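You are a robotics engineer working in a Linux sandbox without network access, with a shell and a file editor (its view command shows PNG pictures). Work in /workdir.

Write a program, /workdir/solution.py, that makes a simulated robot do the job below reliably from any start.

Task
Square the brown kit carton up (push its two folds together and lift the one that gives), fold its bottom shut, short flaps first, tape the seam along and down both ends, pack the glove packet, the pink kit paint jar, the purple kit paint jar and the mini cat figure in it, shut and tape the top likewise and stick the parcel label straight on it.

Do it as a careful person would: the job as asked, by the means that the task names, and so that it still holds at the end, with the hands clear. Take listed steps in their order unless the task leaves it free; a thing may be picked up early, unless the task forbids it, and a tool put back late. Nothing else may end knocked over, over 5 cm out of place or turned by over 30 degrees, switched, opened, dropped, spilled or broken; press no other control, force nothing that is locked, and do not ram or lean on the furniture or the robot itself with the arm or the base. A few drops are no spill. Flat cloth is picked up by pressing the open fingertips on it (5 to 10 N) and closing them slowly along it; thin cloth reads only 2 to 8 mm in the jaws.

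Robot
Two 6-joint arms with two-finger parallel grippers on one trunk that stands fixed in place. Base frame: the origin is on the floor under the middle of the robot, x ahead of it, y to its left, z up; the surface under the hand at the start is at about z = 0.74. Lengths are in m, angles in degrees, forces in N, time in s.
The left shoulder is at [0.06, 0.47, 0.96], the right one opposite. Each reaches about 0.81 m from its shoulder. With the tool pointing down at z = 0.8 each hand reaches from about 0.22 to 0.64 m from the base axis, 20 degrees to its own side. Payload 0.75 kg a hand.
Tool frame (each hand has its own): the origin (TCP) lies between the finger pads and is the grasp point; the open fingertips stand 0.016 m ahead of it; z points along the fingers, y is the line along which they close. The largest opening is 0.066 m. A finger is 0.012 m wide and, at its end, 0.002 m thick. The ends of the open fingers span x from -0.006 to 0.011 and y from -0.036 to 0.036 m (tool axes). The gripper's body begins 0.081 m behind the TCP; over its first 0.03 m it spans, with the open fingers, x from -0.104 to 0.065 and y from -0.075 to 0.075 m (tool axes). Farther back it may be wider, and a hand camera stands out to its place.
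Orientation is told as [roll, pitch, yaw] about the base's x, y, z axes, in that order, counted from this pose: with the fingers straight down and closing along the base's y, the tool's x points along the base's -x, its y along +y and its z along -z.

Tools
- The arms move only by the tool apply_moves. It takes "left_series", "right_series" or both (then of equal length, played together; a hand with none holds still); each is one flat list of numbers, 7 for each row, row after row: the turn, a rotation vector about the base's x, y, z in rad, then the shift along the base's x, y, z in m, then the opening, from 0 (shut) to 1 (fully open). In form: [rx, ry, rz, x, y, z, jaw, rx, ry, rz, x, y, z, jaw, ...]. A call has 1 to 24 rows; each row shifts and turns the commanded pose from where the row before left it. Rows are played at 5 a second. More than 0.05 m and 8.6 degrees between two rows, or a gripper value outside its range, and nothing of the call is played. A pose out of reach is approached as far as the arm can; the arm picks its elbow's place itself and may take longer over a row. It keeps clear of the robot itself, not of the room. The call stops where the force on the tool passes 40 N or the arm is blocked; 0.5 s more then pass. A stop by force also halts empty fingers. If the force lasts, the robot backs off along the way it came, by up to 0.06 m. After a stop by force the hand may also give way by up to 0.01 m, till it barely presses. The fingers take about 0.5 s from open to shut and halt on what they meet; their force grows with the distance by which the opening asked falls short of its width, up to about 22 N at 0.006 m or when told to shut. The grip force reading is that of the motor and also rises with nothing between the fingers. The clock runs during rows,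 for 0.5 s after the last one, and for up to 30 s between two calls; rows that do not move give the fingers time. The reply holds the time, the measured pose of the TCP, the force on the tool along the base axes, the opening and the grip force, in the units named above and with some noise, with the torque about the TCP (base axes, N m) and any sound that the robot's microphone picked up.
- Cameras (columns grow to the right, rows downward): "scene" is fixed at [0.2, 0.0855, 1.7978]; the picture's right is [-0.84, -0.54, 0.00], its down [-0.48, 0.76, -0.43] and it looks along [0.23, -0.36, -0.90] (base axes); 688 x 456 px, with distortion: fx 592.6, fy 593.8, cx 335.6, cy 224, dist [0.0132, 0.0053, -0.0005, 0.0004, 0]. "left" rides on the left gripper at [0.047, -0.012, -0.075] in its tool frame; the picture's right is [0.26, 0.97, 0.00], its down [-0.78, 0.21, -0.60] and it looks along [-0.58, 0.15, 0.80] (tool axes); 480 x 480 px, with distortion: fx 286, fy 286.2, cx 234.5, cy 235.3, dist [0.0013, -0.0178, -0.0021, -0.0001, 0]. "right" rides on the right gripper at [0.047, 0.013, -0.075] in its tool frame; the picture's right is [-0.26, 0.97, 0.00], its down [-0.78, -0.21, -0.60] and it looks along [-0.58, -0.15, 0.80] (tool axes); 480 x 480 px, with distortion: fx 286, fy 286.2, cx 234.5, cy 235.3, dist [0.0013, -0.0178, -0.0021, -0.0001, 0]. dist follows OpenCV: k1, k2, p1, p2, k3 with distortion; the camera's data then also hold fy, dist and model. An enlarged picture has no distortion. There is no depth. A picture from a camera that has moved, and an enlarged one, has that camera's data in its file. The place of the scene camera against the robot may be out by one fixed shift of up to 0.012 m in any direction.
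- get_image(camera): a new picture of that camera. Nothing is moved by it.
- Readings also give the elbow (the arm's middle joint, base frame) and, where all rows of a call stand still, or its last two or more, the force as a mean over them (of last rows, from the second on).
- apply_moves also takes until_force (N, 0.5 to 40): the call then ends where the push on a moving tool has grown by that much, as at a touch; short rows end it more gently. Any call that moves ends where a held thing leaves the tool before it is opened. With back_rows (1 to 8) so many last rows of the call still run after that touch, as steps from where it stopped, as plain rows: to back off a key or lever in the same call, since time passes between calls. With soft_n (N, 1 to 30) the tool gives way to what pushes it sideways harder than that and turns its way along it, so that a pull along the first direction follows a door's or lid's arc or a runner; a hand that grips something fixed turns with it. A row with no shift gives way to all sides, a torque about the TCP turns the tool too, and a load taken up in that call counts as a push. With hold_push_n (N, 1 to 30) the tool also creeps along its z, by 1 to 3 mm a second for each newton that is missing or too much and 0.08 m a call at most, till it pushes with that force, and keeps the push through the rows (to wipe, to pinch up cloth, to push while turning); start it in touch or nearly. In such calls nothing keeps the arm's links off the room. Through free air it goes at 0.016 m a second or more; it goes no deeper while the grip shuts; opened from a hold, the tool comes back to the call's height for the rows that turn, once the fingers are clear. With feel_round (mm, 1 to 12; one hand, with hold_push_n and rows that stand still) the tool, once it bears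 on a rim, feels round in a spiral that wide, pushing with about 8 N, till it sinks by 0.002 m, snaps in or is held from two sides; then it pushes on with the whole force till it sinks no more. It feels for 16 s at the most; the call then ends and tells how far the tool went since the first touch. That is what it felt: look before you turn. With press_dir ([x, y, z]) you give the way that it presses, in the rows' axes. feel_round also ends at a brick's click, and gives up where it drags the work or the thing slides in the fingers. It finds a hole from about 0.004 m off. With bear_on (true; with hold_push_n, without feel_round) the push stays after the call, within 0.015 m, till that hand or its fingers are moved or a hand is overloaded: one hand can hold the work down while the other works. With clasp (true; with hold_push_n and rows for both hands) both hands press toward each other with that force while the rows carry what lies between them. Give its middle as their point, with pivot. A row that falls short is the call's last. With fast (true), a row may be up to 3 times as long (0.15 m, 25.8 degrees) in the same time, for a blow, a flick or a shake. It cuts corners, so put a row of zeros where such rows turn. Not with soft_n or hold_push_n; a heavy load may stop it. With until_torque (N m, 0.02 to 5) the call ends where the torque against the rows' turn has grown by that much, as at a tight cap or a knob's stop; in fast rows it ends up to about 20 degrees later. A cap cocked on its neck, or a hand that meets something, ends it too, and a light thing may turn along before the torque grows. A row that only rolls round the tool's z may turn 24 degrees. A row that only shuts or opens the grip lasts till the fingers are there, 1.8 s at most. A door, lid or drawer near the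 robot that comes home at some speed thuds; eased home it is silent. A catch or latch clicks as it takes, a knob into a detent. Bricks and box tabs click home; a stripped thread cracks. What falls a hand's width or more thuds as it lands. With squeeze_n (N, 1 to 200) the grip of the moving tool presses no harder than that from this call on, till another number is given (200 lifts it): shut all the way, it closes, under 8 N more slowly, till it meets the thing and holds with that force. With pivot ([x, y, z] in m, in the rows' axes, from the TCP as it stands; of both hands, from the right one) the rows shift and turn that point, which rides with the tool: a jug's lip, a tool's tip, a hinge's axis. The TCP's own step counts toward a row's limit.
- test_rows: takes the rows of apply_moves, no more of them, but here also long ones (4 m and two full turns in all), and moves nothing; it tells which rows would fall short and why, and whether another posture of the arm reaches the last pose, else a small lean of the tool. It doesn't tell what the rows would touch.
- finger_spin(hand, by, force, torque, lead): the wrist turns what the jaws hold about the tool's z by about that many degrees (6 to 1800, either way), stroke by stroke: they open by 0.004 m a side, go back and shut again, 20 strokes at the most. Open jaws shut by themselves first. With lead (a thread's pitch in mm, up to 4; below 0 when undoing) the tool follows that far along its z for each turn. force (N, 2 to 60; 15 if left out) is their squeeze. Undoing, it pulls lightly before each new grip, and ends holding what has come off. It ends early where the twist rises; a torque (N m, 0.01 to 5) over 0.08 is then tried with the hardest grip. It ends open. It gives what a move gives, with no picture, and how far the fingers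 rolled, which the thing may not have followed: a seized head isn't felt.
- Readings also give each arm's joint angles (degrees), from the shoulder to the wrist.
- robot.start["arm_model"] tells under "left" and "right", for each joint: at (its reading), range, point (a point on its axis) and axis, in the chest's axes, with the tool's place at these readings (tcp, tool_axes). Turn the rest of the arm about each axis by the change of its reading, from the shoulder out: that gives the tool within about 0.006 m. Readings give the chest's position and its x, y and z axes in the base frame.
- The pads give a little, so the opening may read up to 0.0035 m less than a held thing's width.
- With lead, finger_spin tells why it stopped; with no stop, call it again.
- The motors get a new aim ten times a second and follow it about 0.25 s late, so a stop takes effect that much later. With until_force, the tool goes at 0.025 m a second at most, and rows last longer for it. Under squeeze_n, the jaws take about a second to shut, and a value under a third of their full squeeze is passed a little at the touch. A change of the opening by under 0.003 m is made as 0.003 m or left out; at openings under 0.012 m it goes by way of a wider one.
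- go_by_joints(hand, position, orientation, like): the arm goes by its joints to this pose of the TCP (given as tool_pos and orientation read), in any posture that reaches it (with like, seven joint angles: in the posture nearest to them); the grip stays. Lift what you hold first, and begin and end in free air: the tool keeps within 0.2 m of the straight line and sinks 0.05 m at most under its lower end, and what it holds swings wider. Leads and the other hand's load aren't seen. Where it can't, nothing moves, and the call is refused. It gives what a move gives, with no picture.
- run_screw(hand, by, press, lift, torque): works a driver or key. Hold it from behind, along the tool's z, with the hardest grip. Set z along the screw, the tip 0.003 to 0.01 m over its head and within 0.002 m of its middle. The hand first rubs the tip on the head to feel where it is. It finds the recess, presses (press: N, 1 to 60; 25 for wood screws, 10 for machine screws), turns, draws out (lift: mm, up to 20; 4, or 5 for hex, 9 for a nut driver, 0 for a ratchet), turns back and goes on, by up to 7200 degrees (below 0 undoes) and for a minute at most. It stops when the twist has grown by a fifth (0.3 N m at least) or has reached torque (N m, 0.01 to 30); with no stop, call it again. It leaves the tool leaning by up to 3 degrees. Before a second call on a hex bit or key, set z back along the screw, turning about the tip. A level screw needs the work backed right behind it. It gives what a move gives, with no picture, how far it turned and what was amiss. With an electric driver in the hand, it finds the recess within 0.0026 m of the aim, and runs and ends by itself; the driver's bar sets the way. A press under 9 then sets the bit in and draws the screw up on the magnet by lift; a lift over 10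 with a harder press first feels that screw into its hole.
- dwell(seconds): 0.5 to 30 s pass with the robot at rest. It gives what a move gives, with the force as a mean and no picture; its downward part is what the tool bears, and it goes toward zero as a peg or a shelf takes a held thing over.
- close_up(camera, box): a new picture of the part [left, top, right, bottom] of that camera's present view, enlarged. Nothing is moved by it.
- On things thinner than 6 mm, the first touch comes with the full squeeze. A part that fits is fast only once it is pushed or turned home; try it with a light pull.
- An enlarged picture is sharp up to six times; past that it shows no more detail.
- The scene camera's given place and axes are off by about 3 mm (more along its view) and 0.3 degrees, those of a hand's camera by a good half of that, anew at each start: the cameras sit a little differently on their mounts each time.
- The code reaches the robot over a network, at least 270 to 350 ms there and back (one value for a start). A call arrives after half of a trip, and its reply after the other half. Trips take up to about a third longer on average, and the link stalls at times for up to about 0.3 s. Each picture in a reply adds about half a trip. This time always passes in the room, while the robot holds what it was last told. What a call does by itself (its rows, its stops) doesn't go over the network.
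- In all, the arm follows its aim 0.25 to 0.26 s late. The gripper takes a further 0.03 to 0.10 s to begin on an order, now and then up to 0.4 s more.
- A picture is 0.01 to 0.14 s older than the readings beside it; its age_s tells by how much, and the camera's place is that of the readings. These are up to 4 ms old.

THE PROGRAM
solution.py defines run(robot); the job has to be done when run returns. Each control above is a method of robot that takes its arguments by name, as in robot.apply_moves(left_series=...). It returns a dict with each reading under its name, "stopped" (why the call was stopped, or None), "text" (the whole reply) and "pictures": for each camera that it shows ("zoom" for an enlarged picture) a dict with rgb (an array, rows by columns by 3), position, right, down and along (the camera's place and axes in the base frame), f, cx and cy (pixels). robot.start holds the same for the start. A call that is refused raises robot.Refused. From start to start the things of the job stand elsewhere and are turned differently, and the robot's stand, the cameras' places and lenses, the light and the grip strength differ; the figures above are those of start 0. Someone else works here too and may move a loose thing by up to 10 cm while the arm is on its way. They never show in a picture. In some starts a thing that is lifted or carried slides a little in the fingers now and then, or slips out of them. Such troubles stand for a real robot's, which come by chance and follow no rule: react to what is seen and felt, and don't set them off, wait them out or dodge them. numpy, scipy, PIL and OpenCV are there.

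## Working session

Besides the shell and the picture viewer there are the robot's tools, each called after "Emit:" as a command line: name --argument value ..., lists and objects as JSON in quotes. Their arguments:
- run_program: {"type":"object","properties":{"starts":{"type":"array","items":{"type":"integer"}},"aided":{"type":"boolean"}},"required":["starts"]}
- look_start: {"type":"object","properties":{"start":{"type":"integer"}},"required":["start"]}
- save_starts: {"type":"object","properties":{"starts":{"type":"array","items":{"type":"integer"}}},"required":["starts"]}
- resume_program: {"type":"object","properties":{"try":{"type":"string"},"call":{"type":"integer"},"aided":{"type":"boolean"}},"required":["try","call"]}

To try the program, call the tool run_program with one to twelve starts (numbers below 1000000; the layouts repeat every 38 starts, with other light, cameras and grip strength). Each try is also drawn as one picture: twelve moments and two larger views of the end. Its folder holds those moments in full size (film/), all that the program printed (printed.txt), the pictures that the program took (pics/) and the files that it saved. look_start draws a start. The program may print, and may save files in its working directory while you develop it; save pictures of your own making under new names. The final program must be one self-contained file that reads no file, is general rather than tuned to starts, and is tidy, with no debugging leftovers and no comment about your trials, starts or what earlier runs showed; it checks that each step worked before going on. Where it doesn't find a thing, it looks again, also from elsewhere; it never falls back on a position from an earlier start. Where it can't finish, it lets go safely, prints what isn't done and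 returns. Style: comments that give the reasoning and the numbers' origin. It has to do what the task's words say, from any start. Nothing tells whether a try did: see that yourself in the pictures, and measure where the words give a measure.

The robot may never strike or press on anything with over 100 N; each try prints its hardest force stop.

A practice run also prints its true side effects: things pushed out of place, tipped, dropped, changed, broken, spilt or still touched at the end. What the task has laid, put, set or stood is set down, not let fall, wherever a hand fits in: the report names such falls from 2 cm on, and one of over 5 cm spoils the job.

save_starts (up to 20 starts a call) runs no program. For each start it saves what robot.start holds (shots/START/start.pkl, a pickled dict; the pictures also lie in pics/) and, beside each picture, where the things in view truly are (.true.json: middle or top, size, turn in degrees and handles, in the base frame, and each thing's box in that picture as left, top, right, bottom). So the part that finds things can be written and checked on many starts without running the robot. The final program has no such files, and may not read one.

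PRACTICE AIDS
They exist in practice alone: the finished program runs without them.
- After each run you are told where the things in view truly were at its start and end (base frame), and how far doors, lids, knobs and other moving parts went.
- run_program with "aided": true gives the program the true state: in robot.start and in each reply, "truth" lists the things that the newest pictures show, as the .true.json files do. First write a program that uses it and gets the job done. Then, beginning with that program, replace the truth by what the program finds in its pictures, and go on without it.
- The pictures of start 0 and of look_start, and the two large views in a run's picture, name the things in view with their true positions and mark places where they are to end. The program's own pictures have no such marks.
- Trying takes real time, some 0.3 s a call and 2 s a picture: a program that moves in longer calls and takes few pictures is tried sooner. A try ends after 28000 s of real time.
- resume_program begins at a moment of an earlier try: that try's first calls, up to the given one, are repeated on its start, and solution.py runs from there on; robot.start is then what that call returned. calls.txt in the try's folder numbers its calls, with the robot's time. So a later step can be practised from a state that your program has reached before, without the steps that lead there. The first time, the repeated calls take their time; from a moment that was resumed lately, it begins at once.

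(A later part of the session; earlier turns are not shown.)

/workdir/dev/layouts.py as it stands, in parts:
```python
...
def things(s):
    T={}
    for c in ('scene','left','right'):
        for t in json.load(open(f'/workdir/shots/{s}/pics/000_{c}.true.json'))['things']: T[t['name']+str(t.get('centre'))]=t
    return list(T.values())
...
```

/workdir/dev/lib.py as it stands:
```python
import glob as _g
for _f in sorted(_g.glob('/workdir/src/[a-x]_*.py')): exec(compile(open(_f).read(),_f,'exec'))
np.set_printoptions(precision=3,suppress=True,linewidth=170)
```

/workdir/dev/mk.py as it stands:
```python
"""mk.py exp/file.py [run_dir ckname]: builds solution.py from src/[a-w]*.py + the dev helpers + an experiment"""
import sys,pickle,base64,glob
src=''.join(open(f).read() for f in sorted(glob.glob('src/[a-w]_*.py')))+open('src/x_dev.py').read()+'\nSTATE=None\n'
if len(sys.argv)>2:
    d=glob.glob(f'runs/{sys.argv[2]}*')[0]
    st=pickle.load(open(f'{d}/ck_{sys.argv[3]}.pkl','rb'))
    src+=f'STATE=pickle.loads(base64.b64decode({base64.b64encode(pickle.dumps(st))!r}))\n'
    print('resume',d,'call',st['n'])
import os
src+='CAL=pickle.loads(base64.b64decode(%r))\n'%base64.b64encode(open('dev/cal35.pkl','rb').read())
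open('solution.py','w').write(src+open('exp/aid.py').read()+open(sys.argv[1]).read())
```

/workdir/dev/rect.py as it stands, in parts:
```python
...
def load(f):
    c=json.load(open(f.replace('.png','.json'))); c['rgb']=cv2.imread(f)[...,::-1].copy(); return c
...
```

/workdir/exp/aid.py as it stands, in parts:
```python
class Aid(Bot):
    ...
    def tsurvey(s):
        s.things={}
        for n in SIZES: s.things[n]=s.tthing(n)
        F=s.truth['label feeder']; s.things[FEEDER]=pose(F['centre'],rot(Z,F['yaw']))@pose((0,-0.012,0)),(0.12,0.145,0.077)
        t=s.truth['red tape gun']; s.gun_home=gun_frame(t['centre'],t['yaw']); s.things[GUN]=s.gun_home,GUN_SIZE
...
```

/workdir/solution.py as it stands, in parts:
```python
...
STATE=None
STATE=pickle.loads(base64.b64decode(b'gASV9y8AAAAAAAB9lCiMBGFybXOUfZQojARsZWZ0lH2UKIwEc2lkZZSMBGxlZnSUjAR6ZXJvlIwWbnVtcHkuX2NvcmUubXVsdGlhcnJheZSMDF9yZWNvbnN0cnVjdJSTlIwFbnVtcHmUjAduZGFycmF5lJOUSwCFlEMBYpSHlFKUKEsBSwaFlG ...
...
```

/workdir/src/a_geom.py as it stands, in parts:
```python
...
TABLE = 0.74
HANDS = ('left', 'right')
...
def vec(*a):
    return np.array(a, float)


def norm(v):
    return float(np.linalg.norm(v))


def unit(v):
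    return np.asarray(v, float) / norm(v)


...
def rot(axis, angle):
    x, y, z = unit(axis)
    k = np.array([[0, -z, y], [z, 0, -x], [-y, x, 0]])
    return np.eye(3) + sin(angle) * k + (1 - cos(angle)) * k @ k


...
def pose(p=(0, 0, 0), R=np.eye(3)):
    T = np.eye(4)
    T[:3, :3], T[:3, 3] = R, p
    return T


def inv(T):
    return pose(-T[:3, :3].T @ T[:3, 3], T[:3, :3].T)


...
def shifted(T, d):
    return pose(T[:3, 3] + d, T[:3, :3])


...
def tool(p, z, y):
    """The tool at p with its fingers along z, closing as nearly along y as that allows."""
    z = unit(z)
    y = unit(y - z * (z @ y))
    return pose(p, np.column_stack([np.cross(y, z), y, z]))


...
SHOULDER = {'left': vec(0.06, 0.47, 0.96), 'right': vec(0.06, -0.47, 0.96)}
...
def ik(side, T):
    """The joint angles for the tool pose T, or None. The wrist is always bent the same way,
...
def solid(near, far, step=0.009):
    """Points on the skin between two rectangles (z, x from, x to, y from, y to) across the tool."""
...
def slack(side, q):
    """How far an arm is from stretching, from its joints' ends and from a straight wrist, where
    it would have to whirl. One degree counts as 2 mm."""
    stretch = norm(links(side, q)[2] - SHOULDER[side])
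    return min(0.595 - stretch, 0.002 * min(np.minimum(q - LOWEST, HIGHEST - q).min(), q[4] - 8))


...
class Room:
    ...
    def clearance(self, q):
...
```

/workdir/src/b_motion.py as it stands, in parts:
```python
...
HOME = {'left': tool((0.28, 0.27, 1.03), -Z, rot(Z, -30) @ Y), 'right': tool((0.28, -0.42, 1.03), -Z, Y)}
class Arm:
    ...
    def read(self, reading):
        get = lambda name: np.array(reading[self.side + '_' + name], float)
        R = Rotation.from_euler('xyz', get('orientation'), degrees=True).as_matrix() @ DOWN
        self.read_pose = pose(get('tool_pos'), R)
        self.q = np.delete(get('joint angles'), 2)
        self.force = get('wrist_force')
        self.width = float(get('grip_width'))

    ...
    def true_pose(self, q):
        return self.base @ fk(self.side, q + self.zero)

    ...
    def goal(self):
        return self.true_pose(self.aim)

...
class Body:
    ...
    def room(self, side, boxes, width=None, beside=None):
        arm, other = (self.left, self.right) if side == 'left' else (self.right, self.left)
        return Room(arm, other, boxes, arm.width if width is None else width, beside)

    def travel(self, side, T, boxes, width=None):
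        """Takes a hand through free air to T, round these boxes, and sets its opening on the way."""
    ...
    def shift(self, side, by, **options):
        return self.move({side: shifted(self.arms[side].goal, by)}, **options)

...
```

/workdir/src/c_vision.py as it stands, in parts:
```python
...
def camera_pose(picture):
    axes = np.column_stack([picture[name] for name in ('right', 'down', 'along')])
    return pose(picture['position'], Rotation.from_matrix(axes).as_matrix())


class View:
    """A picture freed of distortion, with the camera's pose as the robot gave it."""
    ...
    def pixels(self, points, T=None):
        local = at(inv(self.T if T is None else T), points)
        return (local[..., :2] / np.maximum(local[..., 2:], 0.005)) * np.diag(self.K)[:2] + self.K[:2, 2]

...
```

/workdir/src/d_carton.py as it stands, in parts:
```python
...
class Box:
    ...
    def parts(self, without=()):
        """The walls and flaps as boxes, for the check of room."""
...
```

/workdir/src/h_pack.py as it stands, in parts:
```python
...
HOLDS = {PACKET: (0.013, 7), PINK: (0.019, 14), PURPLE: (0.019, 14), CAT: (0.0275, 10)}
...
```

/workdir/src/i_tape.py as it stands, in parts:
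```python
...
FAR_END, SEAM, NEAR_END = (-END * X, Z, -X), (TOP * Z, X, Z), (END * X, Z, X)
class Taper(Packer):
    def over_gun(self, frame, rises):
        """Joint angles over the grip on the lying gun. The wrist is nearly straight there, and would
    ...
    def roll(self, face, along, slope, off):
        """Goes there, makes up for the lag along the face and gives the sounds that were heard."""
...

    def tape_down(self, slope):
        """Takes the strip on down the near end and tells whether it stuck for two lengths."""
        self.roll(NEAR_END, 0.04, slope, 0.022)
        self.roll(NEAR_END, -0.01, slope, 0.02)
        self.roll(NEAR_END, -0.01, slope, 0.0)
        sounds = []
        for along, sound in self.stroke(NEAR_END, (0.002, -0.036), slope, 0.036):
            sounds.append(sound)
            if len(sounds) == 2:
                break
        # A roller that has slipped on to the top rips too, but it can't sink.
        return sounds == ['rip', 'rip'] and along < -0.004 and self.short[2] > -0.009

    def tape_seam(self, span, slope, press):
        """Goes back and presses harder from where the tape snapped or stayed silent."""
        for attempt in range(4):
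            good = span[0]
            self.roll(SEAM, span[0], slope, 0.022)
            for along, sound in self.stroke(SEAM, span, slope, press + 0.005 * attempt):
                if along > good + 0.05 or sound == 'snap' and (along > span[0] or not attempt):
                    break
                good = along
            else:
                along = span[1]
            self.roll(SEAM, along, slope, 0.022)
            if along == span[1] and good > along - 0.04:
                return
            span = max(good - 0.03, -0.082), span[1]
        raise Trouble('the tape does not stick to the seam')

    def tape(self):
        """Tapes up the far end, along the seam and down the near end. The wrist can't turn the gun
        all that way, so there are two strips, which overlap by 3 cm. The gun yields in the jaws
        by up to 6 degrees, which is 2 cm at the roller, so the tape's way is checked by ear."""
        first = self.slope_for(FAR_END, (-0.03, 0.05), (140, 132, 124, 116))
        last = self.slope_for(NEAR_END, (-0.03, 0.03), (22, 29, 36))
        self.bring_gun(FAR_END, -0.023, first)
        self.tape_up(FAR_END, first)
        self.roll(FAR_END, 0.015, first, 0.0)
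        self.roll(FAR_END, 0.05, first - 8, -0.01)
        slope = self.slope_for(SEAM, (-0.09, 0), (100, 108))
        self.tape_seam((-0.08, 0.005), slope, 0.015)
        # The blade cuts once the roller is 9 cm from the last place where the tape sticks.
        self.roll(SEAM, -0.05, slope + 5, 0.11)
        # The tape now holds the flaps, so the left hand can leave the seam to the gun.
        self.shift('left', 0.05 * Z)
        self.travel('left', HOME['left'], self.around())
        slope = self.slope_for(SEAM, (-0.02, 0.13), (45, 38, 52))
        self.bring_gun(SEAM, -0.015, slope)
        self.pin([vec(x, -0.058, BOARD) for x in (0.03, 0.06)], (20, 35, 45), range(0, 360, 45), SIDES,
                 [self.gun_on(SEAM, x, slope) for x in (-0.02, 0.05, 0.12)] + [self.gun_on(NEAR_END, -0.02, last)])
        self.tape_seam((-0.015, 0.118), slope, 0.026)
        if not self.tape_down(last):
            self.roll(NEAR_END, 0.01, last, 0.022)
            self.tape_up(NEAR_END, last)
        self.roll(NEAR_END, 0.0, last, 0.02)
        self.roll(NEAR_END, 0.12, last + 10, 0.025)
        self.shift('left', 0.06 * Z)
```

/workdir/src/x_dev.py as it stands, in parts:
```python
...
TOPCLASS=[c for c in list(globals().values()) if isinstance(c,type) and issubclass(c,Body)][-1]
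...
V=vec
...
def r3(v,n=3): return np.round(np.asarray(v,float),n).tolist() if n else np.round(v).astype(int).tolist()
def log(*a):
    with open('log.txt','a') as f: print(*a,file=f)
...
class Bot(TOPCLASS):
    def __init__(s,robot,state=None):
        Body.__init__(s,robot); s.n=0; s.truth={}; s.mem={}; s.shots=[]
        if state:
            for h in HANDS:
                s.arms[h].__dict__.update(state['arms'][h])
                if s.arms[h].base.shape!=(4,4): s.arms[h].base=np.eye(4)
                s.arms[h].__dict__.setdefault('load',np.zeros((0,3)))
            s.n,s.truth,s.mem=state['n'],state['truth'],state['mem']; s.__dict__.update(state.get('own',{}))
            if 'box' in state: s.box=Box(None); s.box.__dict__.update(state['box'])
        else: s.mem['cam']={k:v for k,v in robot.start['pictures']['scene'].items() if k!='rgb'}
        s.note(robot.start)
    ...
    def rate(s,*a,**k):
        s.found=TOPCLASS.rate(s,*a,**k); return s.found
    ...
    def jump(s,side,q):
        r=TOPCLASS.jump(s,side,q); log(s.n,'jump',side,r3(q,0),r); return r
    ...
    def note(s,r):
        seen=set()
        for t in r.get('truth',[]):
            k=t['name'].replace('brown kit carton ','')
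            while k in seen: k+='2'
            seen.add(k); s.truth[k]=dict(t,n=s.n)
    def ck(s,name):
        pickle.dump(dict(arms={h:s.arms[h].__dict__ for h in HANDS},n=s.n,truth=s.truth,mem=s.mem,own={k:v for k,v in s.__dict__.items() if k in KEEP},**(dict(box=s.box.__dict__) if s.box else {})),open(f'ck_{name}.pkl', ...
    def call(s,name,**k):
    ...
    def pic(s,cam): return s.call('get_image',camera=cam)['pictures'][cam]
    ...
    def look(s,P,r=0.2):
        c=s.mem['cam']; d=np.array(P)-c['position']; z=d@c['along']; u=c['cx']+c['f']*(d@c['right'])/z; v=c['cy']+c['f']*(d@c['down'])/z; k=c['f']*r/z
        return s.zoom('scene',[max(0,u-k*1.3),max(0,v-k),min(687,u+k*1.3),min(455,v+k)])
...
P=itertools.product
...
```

View /workdir/v/a.png

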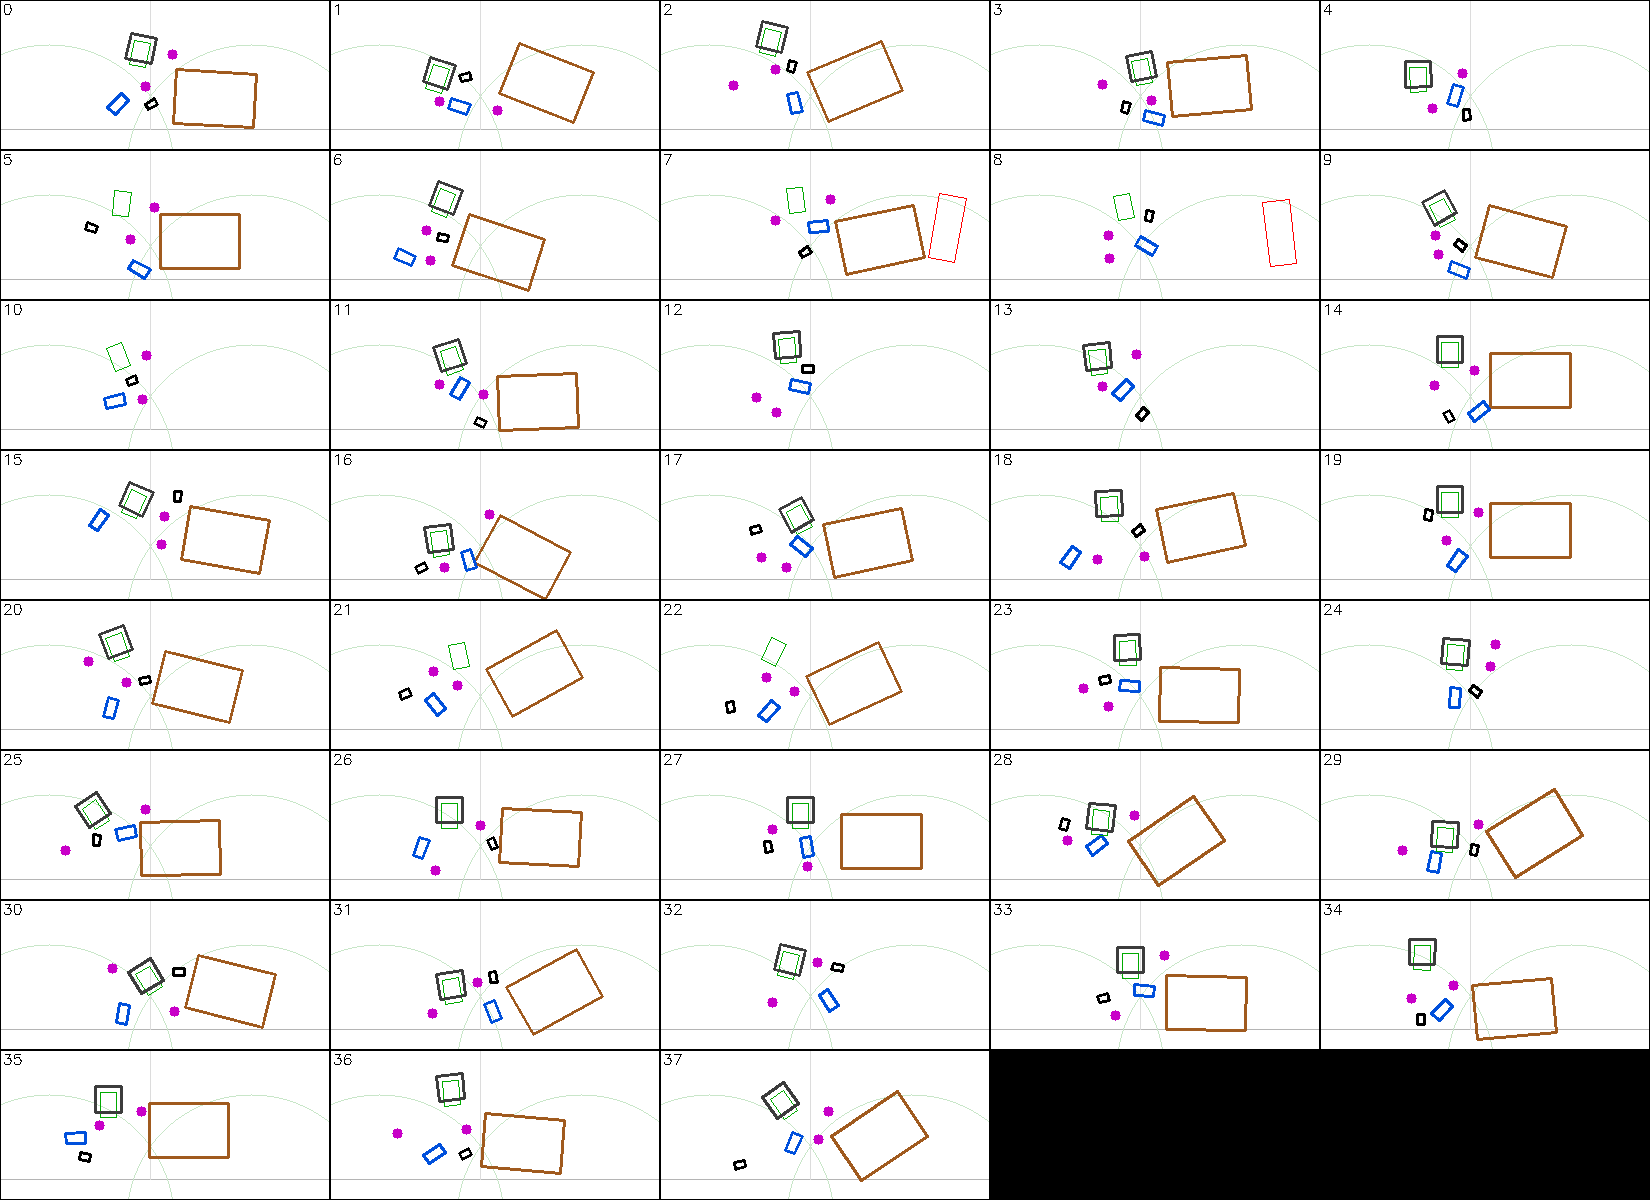

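```bash
cd /workdir; cat dev/mont.py; python3 dev/mont.py v/a.png 4 400 $(for s in 1 4 8 10 12 13 16 21 24 28 30 32; do echo shots/$s/pics/000_scene.png; done)
```

```text
import sys, cv2, numpy as np
def mont(files, out, cols=3, w=None, labels=None):
    ims=[cv2.imread(f) if isinstance(f,str) else f for f in files]
    if w: ims=[cv2.resize(i,(w,int(i.shape[0]*w/i.shape[1])),interpolation=cv2.INTER_AREA if i.shape[1]>w else cv2.INTER_CUBIC) for i in ims]
    H=max(i.shape[0] for i in ims); W=max(i.shape[1] for i in ims)
    rows=(len(ims)+cols-1)//cols
    o=np.zeros((rows*H,cols*W,3),np.uint8)
    for k,i in enumerate(ims):
        i=i.copy()
        l=labels[k] if labels else (files[k][-28:] if isinstance(files[k],str) else str(k))
        cv2.putText(i,l,(3,14),0,0.45,(0,0,0),3);cv2.putText(i,l,(3,14),0,0.45,(0,255,255),1)
        o[k//cols*H:k//cols*H+i.shape[0],k%cols*W:k%cols*W+i.shape[1]]=i
    cv2.imwrite(out,o)
if __name__=='__main__':
    mont(sys.argv[4:],sys.argv[1],int(sys.argv[2]),int(sys.argv[3]) or None)
```

View /workdir/v/a.png

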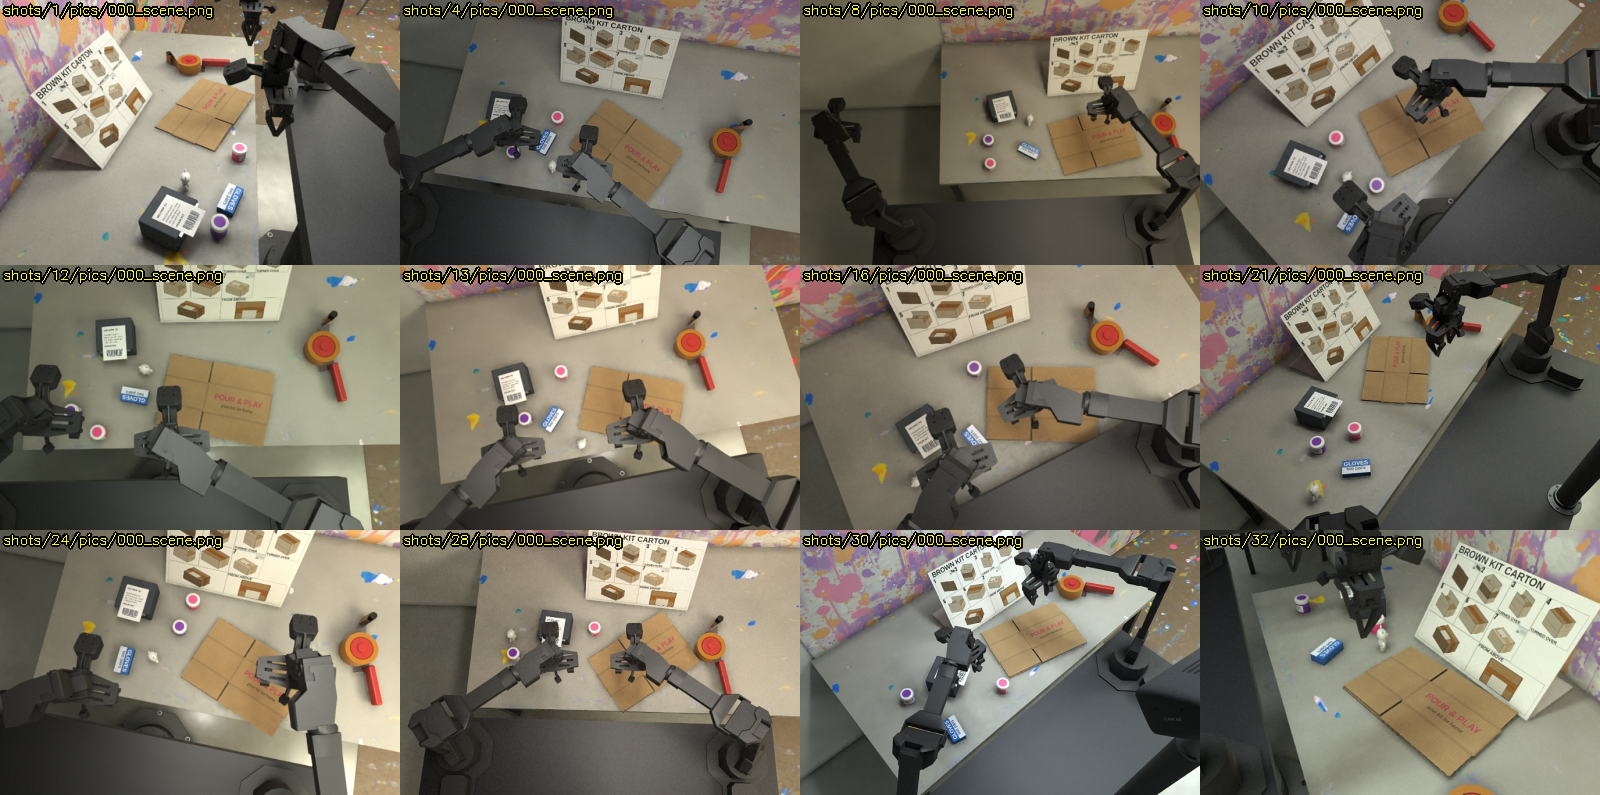

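```bash
cd /workdir
python3 - <<'E'
import re
s=open('src/i_tape.py').read()
a=s.index("    def tape_down"); b=s.index("    def tape_seam")
s=s[:a]+'''    def tape_down(self, slope):
        """Takes the strip on down the near end and tells whether it stuck for two lengths. This
        push can slide the carton, so it grows only till the tape is heard."""
        self.roll(NEAR_END, 0.04, slope, 0.022)
        sounds = self.roll(NEAR_END, -0.01, slope, 0.02)
        for press in (0, 0.009, 0.018, 0.027, 0.036):
            sounds += self.roll(NEAR_END, -0.01, slope, -press)
            if sounds:
                break
        for along in (-0.019, -0.027, -0.035, -0.043):
            if len(sounds) < 2:
                press = min(press + 0.009, 0.036)
                sounds += self.roll(NEAR_END, along, slope, -press)
        # A roller that has slipped on to the top rips too, but it can't sink.
        return sounds == ['rip', 'rip'] and self.short[2] > -0.009

'''+s[b:]
s=s.replace("self.tape_seam((-0.015, 0.118), slope, 0.026)","self.tape_seam((-0.015, 0.118), slope, 0.031)")
open('src/i_tape.py','w').write(s)
E
cat > src/e_eyes.py <<'E'
PACKET, PINK, PURPLE, CAT, FEEDER, GUN = 'glove packet', 'pink jar', 'purple jar', 'cat figure', 'label feeder', 'tape gun'
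SIZES = {PACKET: (0.09, 0.048, 0.026), PINK: (0.048, 0.048, 0.05), PURPLE: (0.048, 0.048, 0.05), CAT: (0.048, 0.031, 0.077)}
GUN_SIZE = (0.38, 0.15, 0.06)
# Each hand looks from these places (x, y, height) at these spots on the table, with its wrist
# rolled by so much. They differ in all the joints, so that each joint's error shows.
SURVEY = {'left': [((0.27, 0.27, 1.10), (0.42, 0.28), 0), ((0.36, 0.27, 1.09), (0.54, 0.14), 60),
                   ((0.50, 0.14, 1.03), (0.44, -0.14), -60), ((0.42, 0.07, 1.08), (0.52, -0.12), 120),
                   ((0.30, 0.03, 1.02), (0.42, -0.22), -120), ((0.26, 0.12, 1.08), (0.42, -0.04), 0)],
          'right': [((0.30, -0.52, 1.09), (0.47, -0.60), 0), ((0.44, -0.46, 1.06), (0.46, -0.62), 120),
                    ((0.47, -0.42, 1.05), (0.45, -0.20), 60), ((0.42, -0.14, 1.07), (0.52, 0.0), -120),
                    ((0.29, -0.12, 1.05), (0.45, -0.25), 120), ((0.27, -0.33, 1.10), (0.44, -0.22), 0)]}


def box_points(size):
    x, y, z = np.asarray(size) / 2
    return solid((-z, -x, x, -y, y), (z, -x, x, -y, y), 0.012)


class Eyes(Body):
    def __init__(self, robot):
        super().__init__(robot)
        self.box = None
        self.things = {}
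        self.overhead = View(robot.start['pictures']['scene'])
        self.mounts = {side: inv(arm.read_pose) @ camera_pose(robot.start['pictures'][side])
                       for side, arm in self.arms.items()}

    def around(self, without=()):
        boxes = [thing for name, thing in self.things.items() if name not in without]
        return boxes + (self.box.parts(without) if self.box else [])

    def aim_camera(self, side, eye, target, roll):
        """The tool's pose for a look at the target, which is kept above the fingers in the picture."""
        along = unit(np.subtract(target, eye))
        outward = unit((np.asarray(eye) - SHOULDER[side]) * vec(1, 1, 0))
        right = unit(np.cross(rot(along, roll) @ (outward + Z), along))
        axes = rot(right, -16) @ np.column_stack([right, np.cross(along, right), along])
        return pose(eye, axes) @ inv(self.mounts[side])
E
cat > /tmp/t.py <<'E'
exec(open('/workdir/dev/lib.py').read())
st=pickle.load(open('shots/35/start.pkl','rb'))
class R: start=st
b=Eyes(R)
print(st['pictures']['left'].keys(), st['pictures']['scene']['rgb'].dtype)
for h in HANDS:
    b.arms['left'].aim=ik('left',HOME['left']); b.arms['right'].aim=ik('right',HOME['right'])
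    for e,t,r in SURVEY[h]:
        T=b.aim_camera(h,e,(*t,TABLE),r); q=ik(h,T)
        v=View(st['pictures'][h]); v.T=T@b.mounts[h]
        print(h,e,r,r3(T[:3,3]),r3(T[:3,2],2),None if q is None else (r3(q,0),round(slack(h,q),3),round(b.room(h,[]).clearance(q),3)),r3(v.pixels(V(*t,TABLE)),0))
E
python3 /tmp/t.py; python3 - <<'E'
import pickle,numpy as np
for h in('left','right'):
    Q=np.array([pickle.load(open(f'/workdir/shots/{s}/start.pkl','rb'))[h+'_joint angles'] for s in range(38)]);P=np.array([pickle.load(open(f'/workdir/shots/{s}/start.pkl','rb'))[h+'_tool_pos'] for s in range(38)])
    print(Q.min(0),Q.max(0),P.min(0),P.max(0))
E
```

```text
dict_keys(['position', 'right', 'down', 'along', 'f', 'cx', 'cy', 'fy', 'dist', 'model', 'age_s', 'rgb']) uint8
left (0.27, 0.27, 1.1) 0 [0.319, 0.261, 1.025] [0.08, 0.21, -0.97] ([46, -2, 100, -12, 88, 2], np.float64(0.077), 0.055) [235, 153]
left (0.36, 0.27, 1.09) 60 [0.395, 0.224, 1.022] [0.45, 0.04, -0.89] ([46, 0, 102, -24, 63, -50], np.float64(0.109), 0.055) [234, 153]
left (0.5, 0.14, 1.03) -60 [0.506, 0.079, 0.965] [-0.49, -0.62, -0.61] None [234, 153]
left (0.42, 0.07, 1.08) 120 [0.423, 0.026, 1.002] [0.57, -0.38, -0.73] ([56, 19, 86, -26, 37, -110], np.float64(0.059), 0.055) [234, 153]
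left (0.3, 0.03, 1.02) -120 [0.339, -0.012, 0.951] [0.07, -0.84, -0.53] ([50, 20, 103, 82, 29, 19], np.float64(0.043), 0.055) [234, 153]
left (0.26, 0.12, 1.08) 0 [0.302, 0.072, 1.018] [0.21, -0.12, -0.97] ([62, 13, 82, -8, 73, -6], 0.101, 0.055) [235, 153]
right (0.3, -0.52, 1.09) 0 [0.354, -0.542, 1.022] [0.1, -0.11, -0.99] ([-10, -15, 113, -6, 75, -8], np.float64(0.103), 0.055) [234, 153]
right (0.44, -0.46, 1.06) 120 [0.43, -0.51, 0.987] [0.33, -0.22, -0.92] ([1, -8, 116, -16, 53, 130], np.float64(0.089), 0.055) [234, 153]
right (0.47, -0.42, 1.05) 60 [0.483, -0.375, 0.974] [-0.37, 0.65, -0.66] ([-4, 32, 73, 40, 103, -2], np.float64(0.046), 0.055) [234, 153]
right (0.42, -0.14, 1.07) -120 [0.425, -0.102, 0.99] [0.58, 0.25, -0.77] ([52, 12, 97, -29, 39, -106], np.float64(0.061), 0.055) [234, 153]
right (0.29, -0.12, 1.05) 120 [0.325, -0.168, 0.984] [0.45, 0.0, -0.89] ([60, 1, 108, -27, 60, 146], np.float64(0.058), 0.055) [234, 153]
right (0.27, -0.33, 1.1) 0 [0.32, -0.298, 1.033] [0.13, 0.08, -0.99] ([34, -14, 111, 0, 75, -14], np.float64(0.103), 0.055) [234, 153]
[-42.7  -6.2   0.   32.7  -0.2  81.8 -42.7] [6.380e+01 3.980e+01 0.000e+00 9.990e+01 1.000e-01 1.084e+02 6.370e+01] [0.2698 0.0026 0.9737] [0.4252 0.7163 1.1026]
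[13.4 -6.7  0.  51.9 -0.1 77.8 13.3] [6.040e+01 3.390e+01 0.000e+00 1.093e+02 1.000e-01 1.006e+02 6.030e+01] [ 0.2627 -0.3919  0.9745] [ 0.4462 -0.0476  1.0907]
```

```bash
cd /workdir; sed -i 's/((0.50, 0.14, 1.03), (0.44, -0.14), -60)/((0.45, 0.17, 1.04), (0.47, -0.12), 60)/' src/e_eyes.py; python3 /tmp/t.py | sed -n 4p
python3 - <<'E'
s=open('/workdir/src/x_dev.py').read()
s=s.replace("Body.__init__(s,robot); s.n=0; s.truth={}; s.mem={}; s.shots=[]","s.n=0; s.truth={}; s.mem={}; TOPCLASS.__init__(s,robot)")
s=s.replace("""            k=t['name'].replace('brown kit carton ','')
            while k in seen: k+='2'
""","""            k=t['name'].replace('brown kit carton ','')
            if 'jar' in k:
                c=[j for j in (k,k+'2') if j not in seen]; d=lambda j:norm(V(*s.truth[j]['centre'])-t['centre']) if j in s.truth else 0.04
                k=min(c,key=d)
""")
open('/workdir/src/x_dev.py','w').write(s)
E
cat > exp/e44.py <<'E'
def run(robot):
    b=Aid(robot,STATE)
    for h in HANDS+HANDS:
        if norm(b.arms[h].goal[:3,3]-HOME[h][:3,3])>0.001: b.jump(h,ik(h,HOME[h]))
    b.tag='wide'; b.pic('scene')
    for c,r in (((0.45,-0.23,0.74),0.25),((0.45,0.17,0.77),0.22)):
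        b.tag='zoom'
        try: b.look(c,r)
        except Exception as e: log('zoom',e)
    for h in HANDS:
        for e,t,r in SURVEY[h]:
            b.travel(h,b.aim_camera(h,e,(*t,TABLE),r),[]); b.tag='survey'; b.pic(h)
        b.travel(h,HOME[h],[])
    b.ck('survey')
    try: b.tsurvey()
    except KeyError as e: log('no truth',e); return
    for name in SIZES:
        frame=b.things[name][0]
        for h in HANDS:
            P_=[shifted(frame@pose(R=rot(Z,y))@tool(HOLDS[name][0]*Z,rot(Y,l)@-Z,Y),0.085*Z) for l in (0,20,-20,35,-35) for y in (0,180)]
            P_=[T for T in P_ if b.rate(h,[[T]],b.around())[0]>0.012]
            if P_: break
        else: log('no hover',name); continue
        b.travel(h,P_[0],b.around()); b.tag='hover '+name; b.pic(h); b.shift(h,0.04*Z)
        if h=='right': b.travel(h,HOME[h],b.around())
        elif name==CAT or b.things[list(SIZES)[min(3,list(SIZES).index(name)+1)]][0][1,3]<0.05: b.travel(h,HOME[h],b.around())
    b.travel('right',b.right.true_pose(b.over_gun(b.gun_home,[0.09])[0]),b.around()); b.tag='hover gun'; b.pic('right')
    b.travel('right',HOME['right'],b.around()); b.tag='wide'; b.pic('scene')
E
python3 dev/mk.py exp/e44.py; python3 dev/dry.py 7; cat /tmp/dry/log.txt
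```

```text
left (0.45, 0.17, 1.04) 60 [0.446, 0.097, 0.989] [0.19, -0.41, -0.89] ([40, 20, 81, 14, 56, -90], np.float64(0.095), 0.055) [234, 153]
dry ok 34 calls 209 rows 0 bad
1 jump left [42, -11, 108, 0, 83, 12] True
2 jump right [13, -25, 120, 0, 85, 13] True
CK survey 34
no truth 'label feeder'
```

Emit:
run_program --starts '[1,4,8,12,15,16,21,24,29,30,32,35]' --aided true

```text
start 1: the program ran to its end; ended at 107 s after 52 calls; force stops 0; side effects: none; picture: runs/079_start1/film.png
truly, at the start (base frame, m): brown kit carton middle [0.492, -0.237, 0.742], turned -112.0 degrees; glove packet middle [0.354, 0.099, 0.753], turned 71.0 degrees; brown kit carton inside top [0.45, -0.22, 0.818], turned -112.0 degrees; kit paint jar middle [0.335, -0.077, 0.765], turned -112.0 degrees; kit paint jar middle [0.38, 0.191, 0.765], turned -3.0 degrees; mini cat figure middle [0.491, 0.069, 0.778], turned 104.0 degrees; parcel label middle [0.483, 0.2, 0.815], turned -108.0 degrees; brown kit carton back bottom flap middle [0.354, -0.343, 0.751], turned to 0.0 degrees (shut 90.0, open 0.0); brown kit carton front bottom flap middle [0.409, -0.204, 0.742], turned to 0.0 degrees (shut 90.0, open 0.0); brown kit carton left bottom flap middle [0.426, -0.173, 0.748], turned to 0.0 degrees (shut 90.0, open 0.0); label feeder middle [0.507, 0.192, 0.777], turned -108.0 degrees; brown kit carton back wall middle [0.437, -0.376, 0.751], turned to 178.0 degrees (shut 90.0, open 0.0); brown kit carton left wall middle [0.505, -0.204, 0.748], turned to 2.0 degrees (shut 90.0, open 0.0); brown kit carton back top flap middle [0.52, -0.409, 0.751], turned to 0.0 degrees (shut 90.0, open 0.0); brown kit carton left top flap middle [0.584, -0.235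, 0.748], turned to 0.0 degrees (shut 90.0, open 0.0); brown kit carton front top flap middle [0.575, -0.269, 0.742], turned to 0.0 degrees (shut 90.0, open 0.0)
truly, at the end (base frame, m): brown kit carton middle [0.492, -0.237, 0.742], turned -112.0 degrees; glove packet middle [0.354, 0.099, 0.753], turned 71.0 degrees; brown kit carton inside top [0.45, -0.22, 0.818], turned -112.0 degrees; kit paint jar middle [0.335, -0.077, 0.765], turned -112.0 degrees; kit paint jar middle [0.38, 0.191, 0.765], turned -3.0 degrees; mini cat figure middle [0.491, 0.069, 0.778], turned 104.0 degrees; parcel label middle [0.483, 0.2, 0.815], turned -108.0 degrees; brown kit carton back bottom flap middle [0.354, -0.343, 0.751], turned to 0.0 degrees (shut 90.0, open 0.0); brown kit carton back wall middle [0.437, -0.376, 0.751], turned to 178.0 degrees (shut 90.0, open 0.0); label feeder middle [0.507, 0.192, 0.777], turned -108.0 degrees; brown kit carton back top flap middle [0.52, -0.409, 0.751], turned to 0.0 degrees (shut 90.0, open 0.0); brown kit carton front bottom flap middle [0.409, -0.204, 0.742], turned to 0.0 degrees (shut 90.0, open 0.0); brown kit carton left bottom flap middle [0.426, -0.173, 0.748], turned to 0.0 degrees (shut 90.0, open 0.0); brown kit carton left wall middle [0.505, -0.204, 0.748], turned to 2.0 degrees (shut 90.0, open 0.0); red tape gun middle [0.545, -0.609, 0.769], turned 3.0 degrees; brown kit carton front top flap middle [0.575, -0.269, 0.742], turned to 0.0 degrees (shut 90.0, open 0.0)
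truly, parts that move: brown kit carton back bottom flap turns from 90 (shut) to 0 (open) degrees: 0 at the start, 0 to 0 on the way, 0 at the end; brown kit carton front bottom flap turns from 90 (shut) to 0 (open) degrees: 0 at the start, 0 to 0 on the way, 0 at the end; brown kit carton left bottom flap turns from 90 (shut) to 0 (open) degrees: 0 at the start, 0 to 0 on the way, 0 at the end; brown kit carton back wall turns from 90 (shut) to 0 (open) degrees: 178 at the start, 178 to 178 on the way, 178 at the end; brown kit carton left wall turns from 90 (shut) to 0 (open) degrees: 2 at the start, 2 to 2 on the way, 2 at the end; brown kit carton back top flap turns from 90 (shut) to 0 (open) degrees: 0 at the start, 0 to 0 on the way, 0 at the end; brown kit carton left top flap turns from 90 (shut) to 0 (open) degrees: 0 at the start, 0 to 0 on the way, 0 at the end; brown kit carton front top flap turns from 90 (shut) to 0 (open) degrees: 0 at the start, 0 to 0 on the way, 0 at the end

start 4: the program ran to its end; ended at 107 s after 53 calls; force stops 0; side effects: none; picture: runs/079_start4/film.png
truly, at the start (base frame, m): glove packet middle [0.406, 0.068, 0.753], turned -18.0 degrees; brown kit carton inside top [0.427, -0.156, 0.818], turned -118.0 degrees; kit paint jar middle [0.506, 0.037, 0.765], turned -179.0 degrees; kit paint jar middle [0.345, 0.178, 0.765], turned 126.0 degrees; mini cat figure middle [0.316, 0.018, 0.778], turned 3.0 degrees; parcel label middle [0.479, 0.243, 0.815], turned -89.0 degrees; label feeder middle [0.505, 0.243, 0.777], turned -89.0 degrees; brown kit carton left bottom flap middle [0.408, -0.106, 0.748], turned to 0.0 degrees (shut 90.0, open 0.0); brown kit carton front bottom flap middle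 [0.388, -0.136, 0.742], turned to 0.0 degrees (shut 90.0, open 0.0); brown kit carton back bottom flap middle [0.319, -0.268, 0.751], turned to 0.0 degrees (shut 90.0, open 0.0); brown kit carton left wall middle [0.483, -0.146, 0.748], turned to 2.0 degrees (shut 90.0, open 0.0); brown kit carton back wall middle [0.397, -0.31, 0.751], turned to 178.0 degrees (shut 90.0, open 0.0); brown kit carton left top flap middle [0.558, -0.185, 0.748], turned to 0.0 degrees (shut 90.0, open 0.0); brown kit carton front top flap middle [0.545, -0.218, 0.742], turned to 0.0 degrees (shut 90.0, open 0.0); brown kit carton back top flap middle [0.476, -0.351, 0.751], turned to 0.0 degrees (shut 90.0, open 0.0)
truly, at the end (base frame, m): brown kit carton middle [0.467, -0.177, 0.742], turned -118.0 degrees; glove packet middle [0.406, 0.068, 0.753], turned -18.0 degrees; brown kit carton inside top [0.427, -0.156, 0.818], turned -118.0 degrees; kit paint jar middle [0.506, 0.037, 0.765], turned -179.0 degrees; kit paint jar middle [0.345, 0.178, 0.765], turned 126.0 degrees; mini cat figure middle [0.316, 0.018, 0.778], turned 3.0 degrees; parcel label middle [0.479, 0.243, 0.815], turned -89.0 degrees; brown kit carton right bottom flap middle [0.306, -0.301, 0.744], turned to -0.0 degrees (shut 90.0, open 0.0); brown kit carton right wall middle [0.381, -0.341, 0.744], turned to 2.0 degrees (shut 90.0, open 0.0); brown kit carton back bottom flap middle [0.319, -0.268, 0.751], turned to 0.0 degrees (shut 90.0, open 0.0); brown kit carton back wall middle [0.397, -0.31, 0.751], turned to 178.0 degrees (shut 90.0, open 0.0); brown kit carton right top flap middle [0.456, -0.38, 0.744], turned to -0.0 degrees (shut 90.0, open 0.0); label feeder middle [0.505, 0.243, 0.777], turned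 -89.0 degrees; brown kit carton back top flap middle [0.476, -0.351, 0.751], turned to 0.0 degrees (shut 90.0, open 0.0); red tape gun middle [0.473, -0.619, 0.769], turned -11.0 degrees; brown kit carton front bottom flap middle [0.388, -0.136, 0.742], turned to 0.0 degrees (shut 90.0, open 0.0)
truly, parts that move: brown kit carton left bottom flap turns from 90 (shut) to 0 (open) degrees: 0 at the start, 0 to 0 on the way, 0 at the end; brown kit carton front bottom flap turns from 90 (shut) to 0 (open) degrees: 0 at the start, 0 to 0 on the way, 0 at the end; brown kit carton back bottom flap turns from 90 (shut) to 0 (open) degrees: 0 at the start, 0 to 0 on the way, 0 at the end; brown kit carton left wall turns from 90 (shut) to 0 (open) degrees: 2 at the start, 2 to 2 on the way, 2 at the end; brown kit carton back wall turns from 90 (shut) to 0 (open) degrees: 178 at the start, 178 to 178 on the way, 178 at the end; brown kit carton left top flap turns from 90 (shut) to 0 (open) degrees: 0 at the start, 0 to 0 on the way, 0 at the end; brown kit carton front top flap turns from 90 (shut) to 0 (open) degrees: 0 at the start, 0 to 0 on the way, 0 at the end; brown kit carton back top flap turns from 90 (shut) to 0 (open) degrees: 0 at the start, 0 to 0 on the way, 0 at the end

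start 8: the program ran to its end; ended at 98 s after 48 calls; force stops 0; side effects: none; picture: runs/079_start8/film.png
truly, at the start (base frame, m): glove packet middle [0.405, -0.028, 0.753], turned -121.0 degrees; brown kit carton inside top [0.39, -0.263, 0.818], turned -78.0 degrees; kit paint jar middle [0.345, 0.146, 0.765], turned -37.0 degrees; kit paint jar middle [0.453, 0.15, 0.765], turned 31.0 degrees; mini cat figure middle [0.544, -0.041, 0.778], turned -8.0 degrees; parcel label middle [0.585, 0.077, 0.815], turned -78.0 degrees; brown kit carton left wall middle [0.426, -0.219, 0.748], turned to 2.0 degrees (shut 90.0, open 0.0); brown kit carton back wall middle [0.465, -0.4, 0.751], turned to 178.0 degrees (shut 90.0, open 0.0); brown kit carton front top flap middle [0.52, -0.234, 0.742], turned to 0.0 degrees (shut 90.0, open 0.0); brown kit carton left top flap middle [0.509, -0.201, 0.748], turned to 0.0 degrees (shut 90.0, open 0.0); brown kit carton front bottom flap middle [0.346, -0.272, 0.742], turned to 0.0 degrees (shut 90.0, open 0.0); brown kit carton left bottom flap middle [0.343, -0.237, 0.748], turned to 0.0 degrees (shut 90.0, open 0.0); brown kit carton back top flap middle [0.552, -0.381, 0.751], turned to 0.0 degrees (shut 90.0, open 0.0); brown kit carton back bottom flap middle [0.378, -0.419, 0.751], turned to 0.0 degrees (shut 90.0, open 0.0); leaflet middle [0.78, -0.342, 0.873], turned -87.0 degrees; red tape gun middle [0.463, -0.647, 0.769], turned 7.0 degrees
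truly, at the end (base frame, m): brown kit carton middle [0.433, -0.253, 0.742], turned -78.0 degrees; glove packet middle [0.405, -0.028, 0.753], turned -121.0 degrees; brown kit carton inside top [0.39, -0.263, 0.818], turned -78.0 degrees; kit paint jar middle [0.345, 0.146, 0.765], turned -37.0 degrees; kit paint jar middle [0.453, 0.15, 0.765], turned 31.0 degrees; mini cat figure middle [0.544, -0.041, 0.778], turned -8.0 degrees; parcel label middle [0.585, 0.077, 0.815], turned -78.0 degrees; brown kit carton back bottom flap middle [0.378, -0.419, 0.751], turned to 0.0 degrees (shut 90.0, open 0.0); brown kit carton front bottom flap middle [0.346, -0.272, 0.742], turned to 0.0 degrees (shut 90.0, open 0.0); brown kit carton back wall middle [0.465, -0.4, 0.751], turned to 178.0 degrees (shut 90.0, open 0.0); brown kit carton left bottom flap middle [0.343, -0.237, 0.748], turned to 0.0 degrees (shut 90.0, open 0.0); brown kit carton left wall middle [0.426, -0.219, 0.748], turned to 2.0 degrees (shut 90.0, open 0.0); brown kit carton back top flap middle [0.552, -0.381, 0.751], turned to 0.0 degrees (shut 90.0, open 0.0); red tape gun middle [0.463, -0.647, 0.769], turned 7.0 degrees; brown kit carton front top flap middle [0.52, -0.234, 0.742], turned to 0.0 degrees (shut 90.0, open 0.0); brown kit carton left top flap middle [0.509, -0.201, 0.748], turned to 0.0 degrees (shut 90.0, open 0.0)
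truly, parts that move: brown kit carton left wall turns from 90 (shut) to 0 (open) degrees: 2 at the start, 2 to 2 on the way, 2 at the end; brown kit carton back wall turns from 90 (shut) to 0 (open) degrees: 178 at the start, 178 to 178 on the way, 178 at the end; brown kit carton front top flap turns from 90 (shut) to 0 (open) degrees: 0 at the start, 0 to 0 on the way, 0 at the end; brown kit carton left top flap turns from 90 (shut) to 0 (open) degrees: 0 at the start, 0 to 0 on the way, 0 at the end; brown kit carton front bottom flap turns from 90 (shut) to 0 (open) degrees: 0 at the start, 0 to 0 on the way, 0 at the end; brown kit carton left bottom flap turns from 90 (shut) to 0 (open) degrees: 0 at the start, 0 to 0 on the way, 0 at the end; brown kit carton back top flap turns from 90 (shut) to 0 (open) degrees: 0 at the start, 0 to 0 on the way, 0 at the end; brown kit carton back bottom flap turns from 90 (shut) to 0 (open) degrees: 0 at the start, 0 to 0 on the way, 0 at the end

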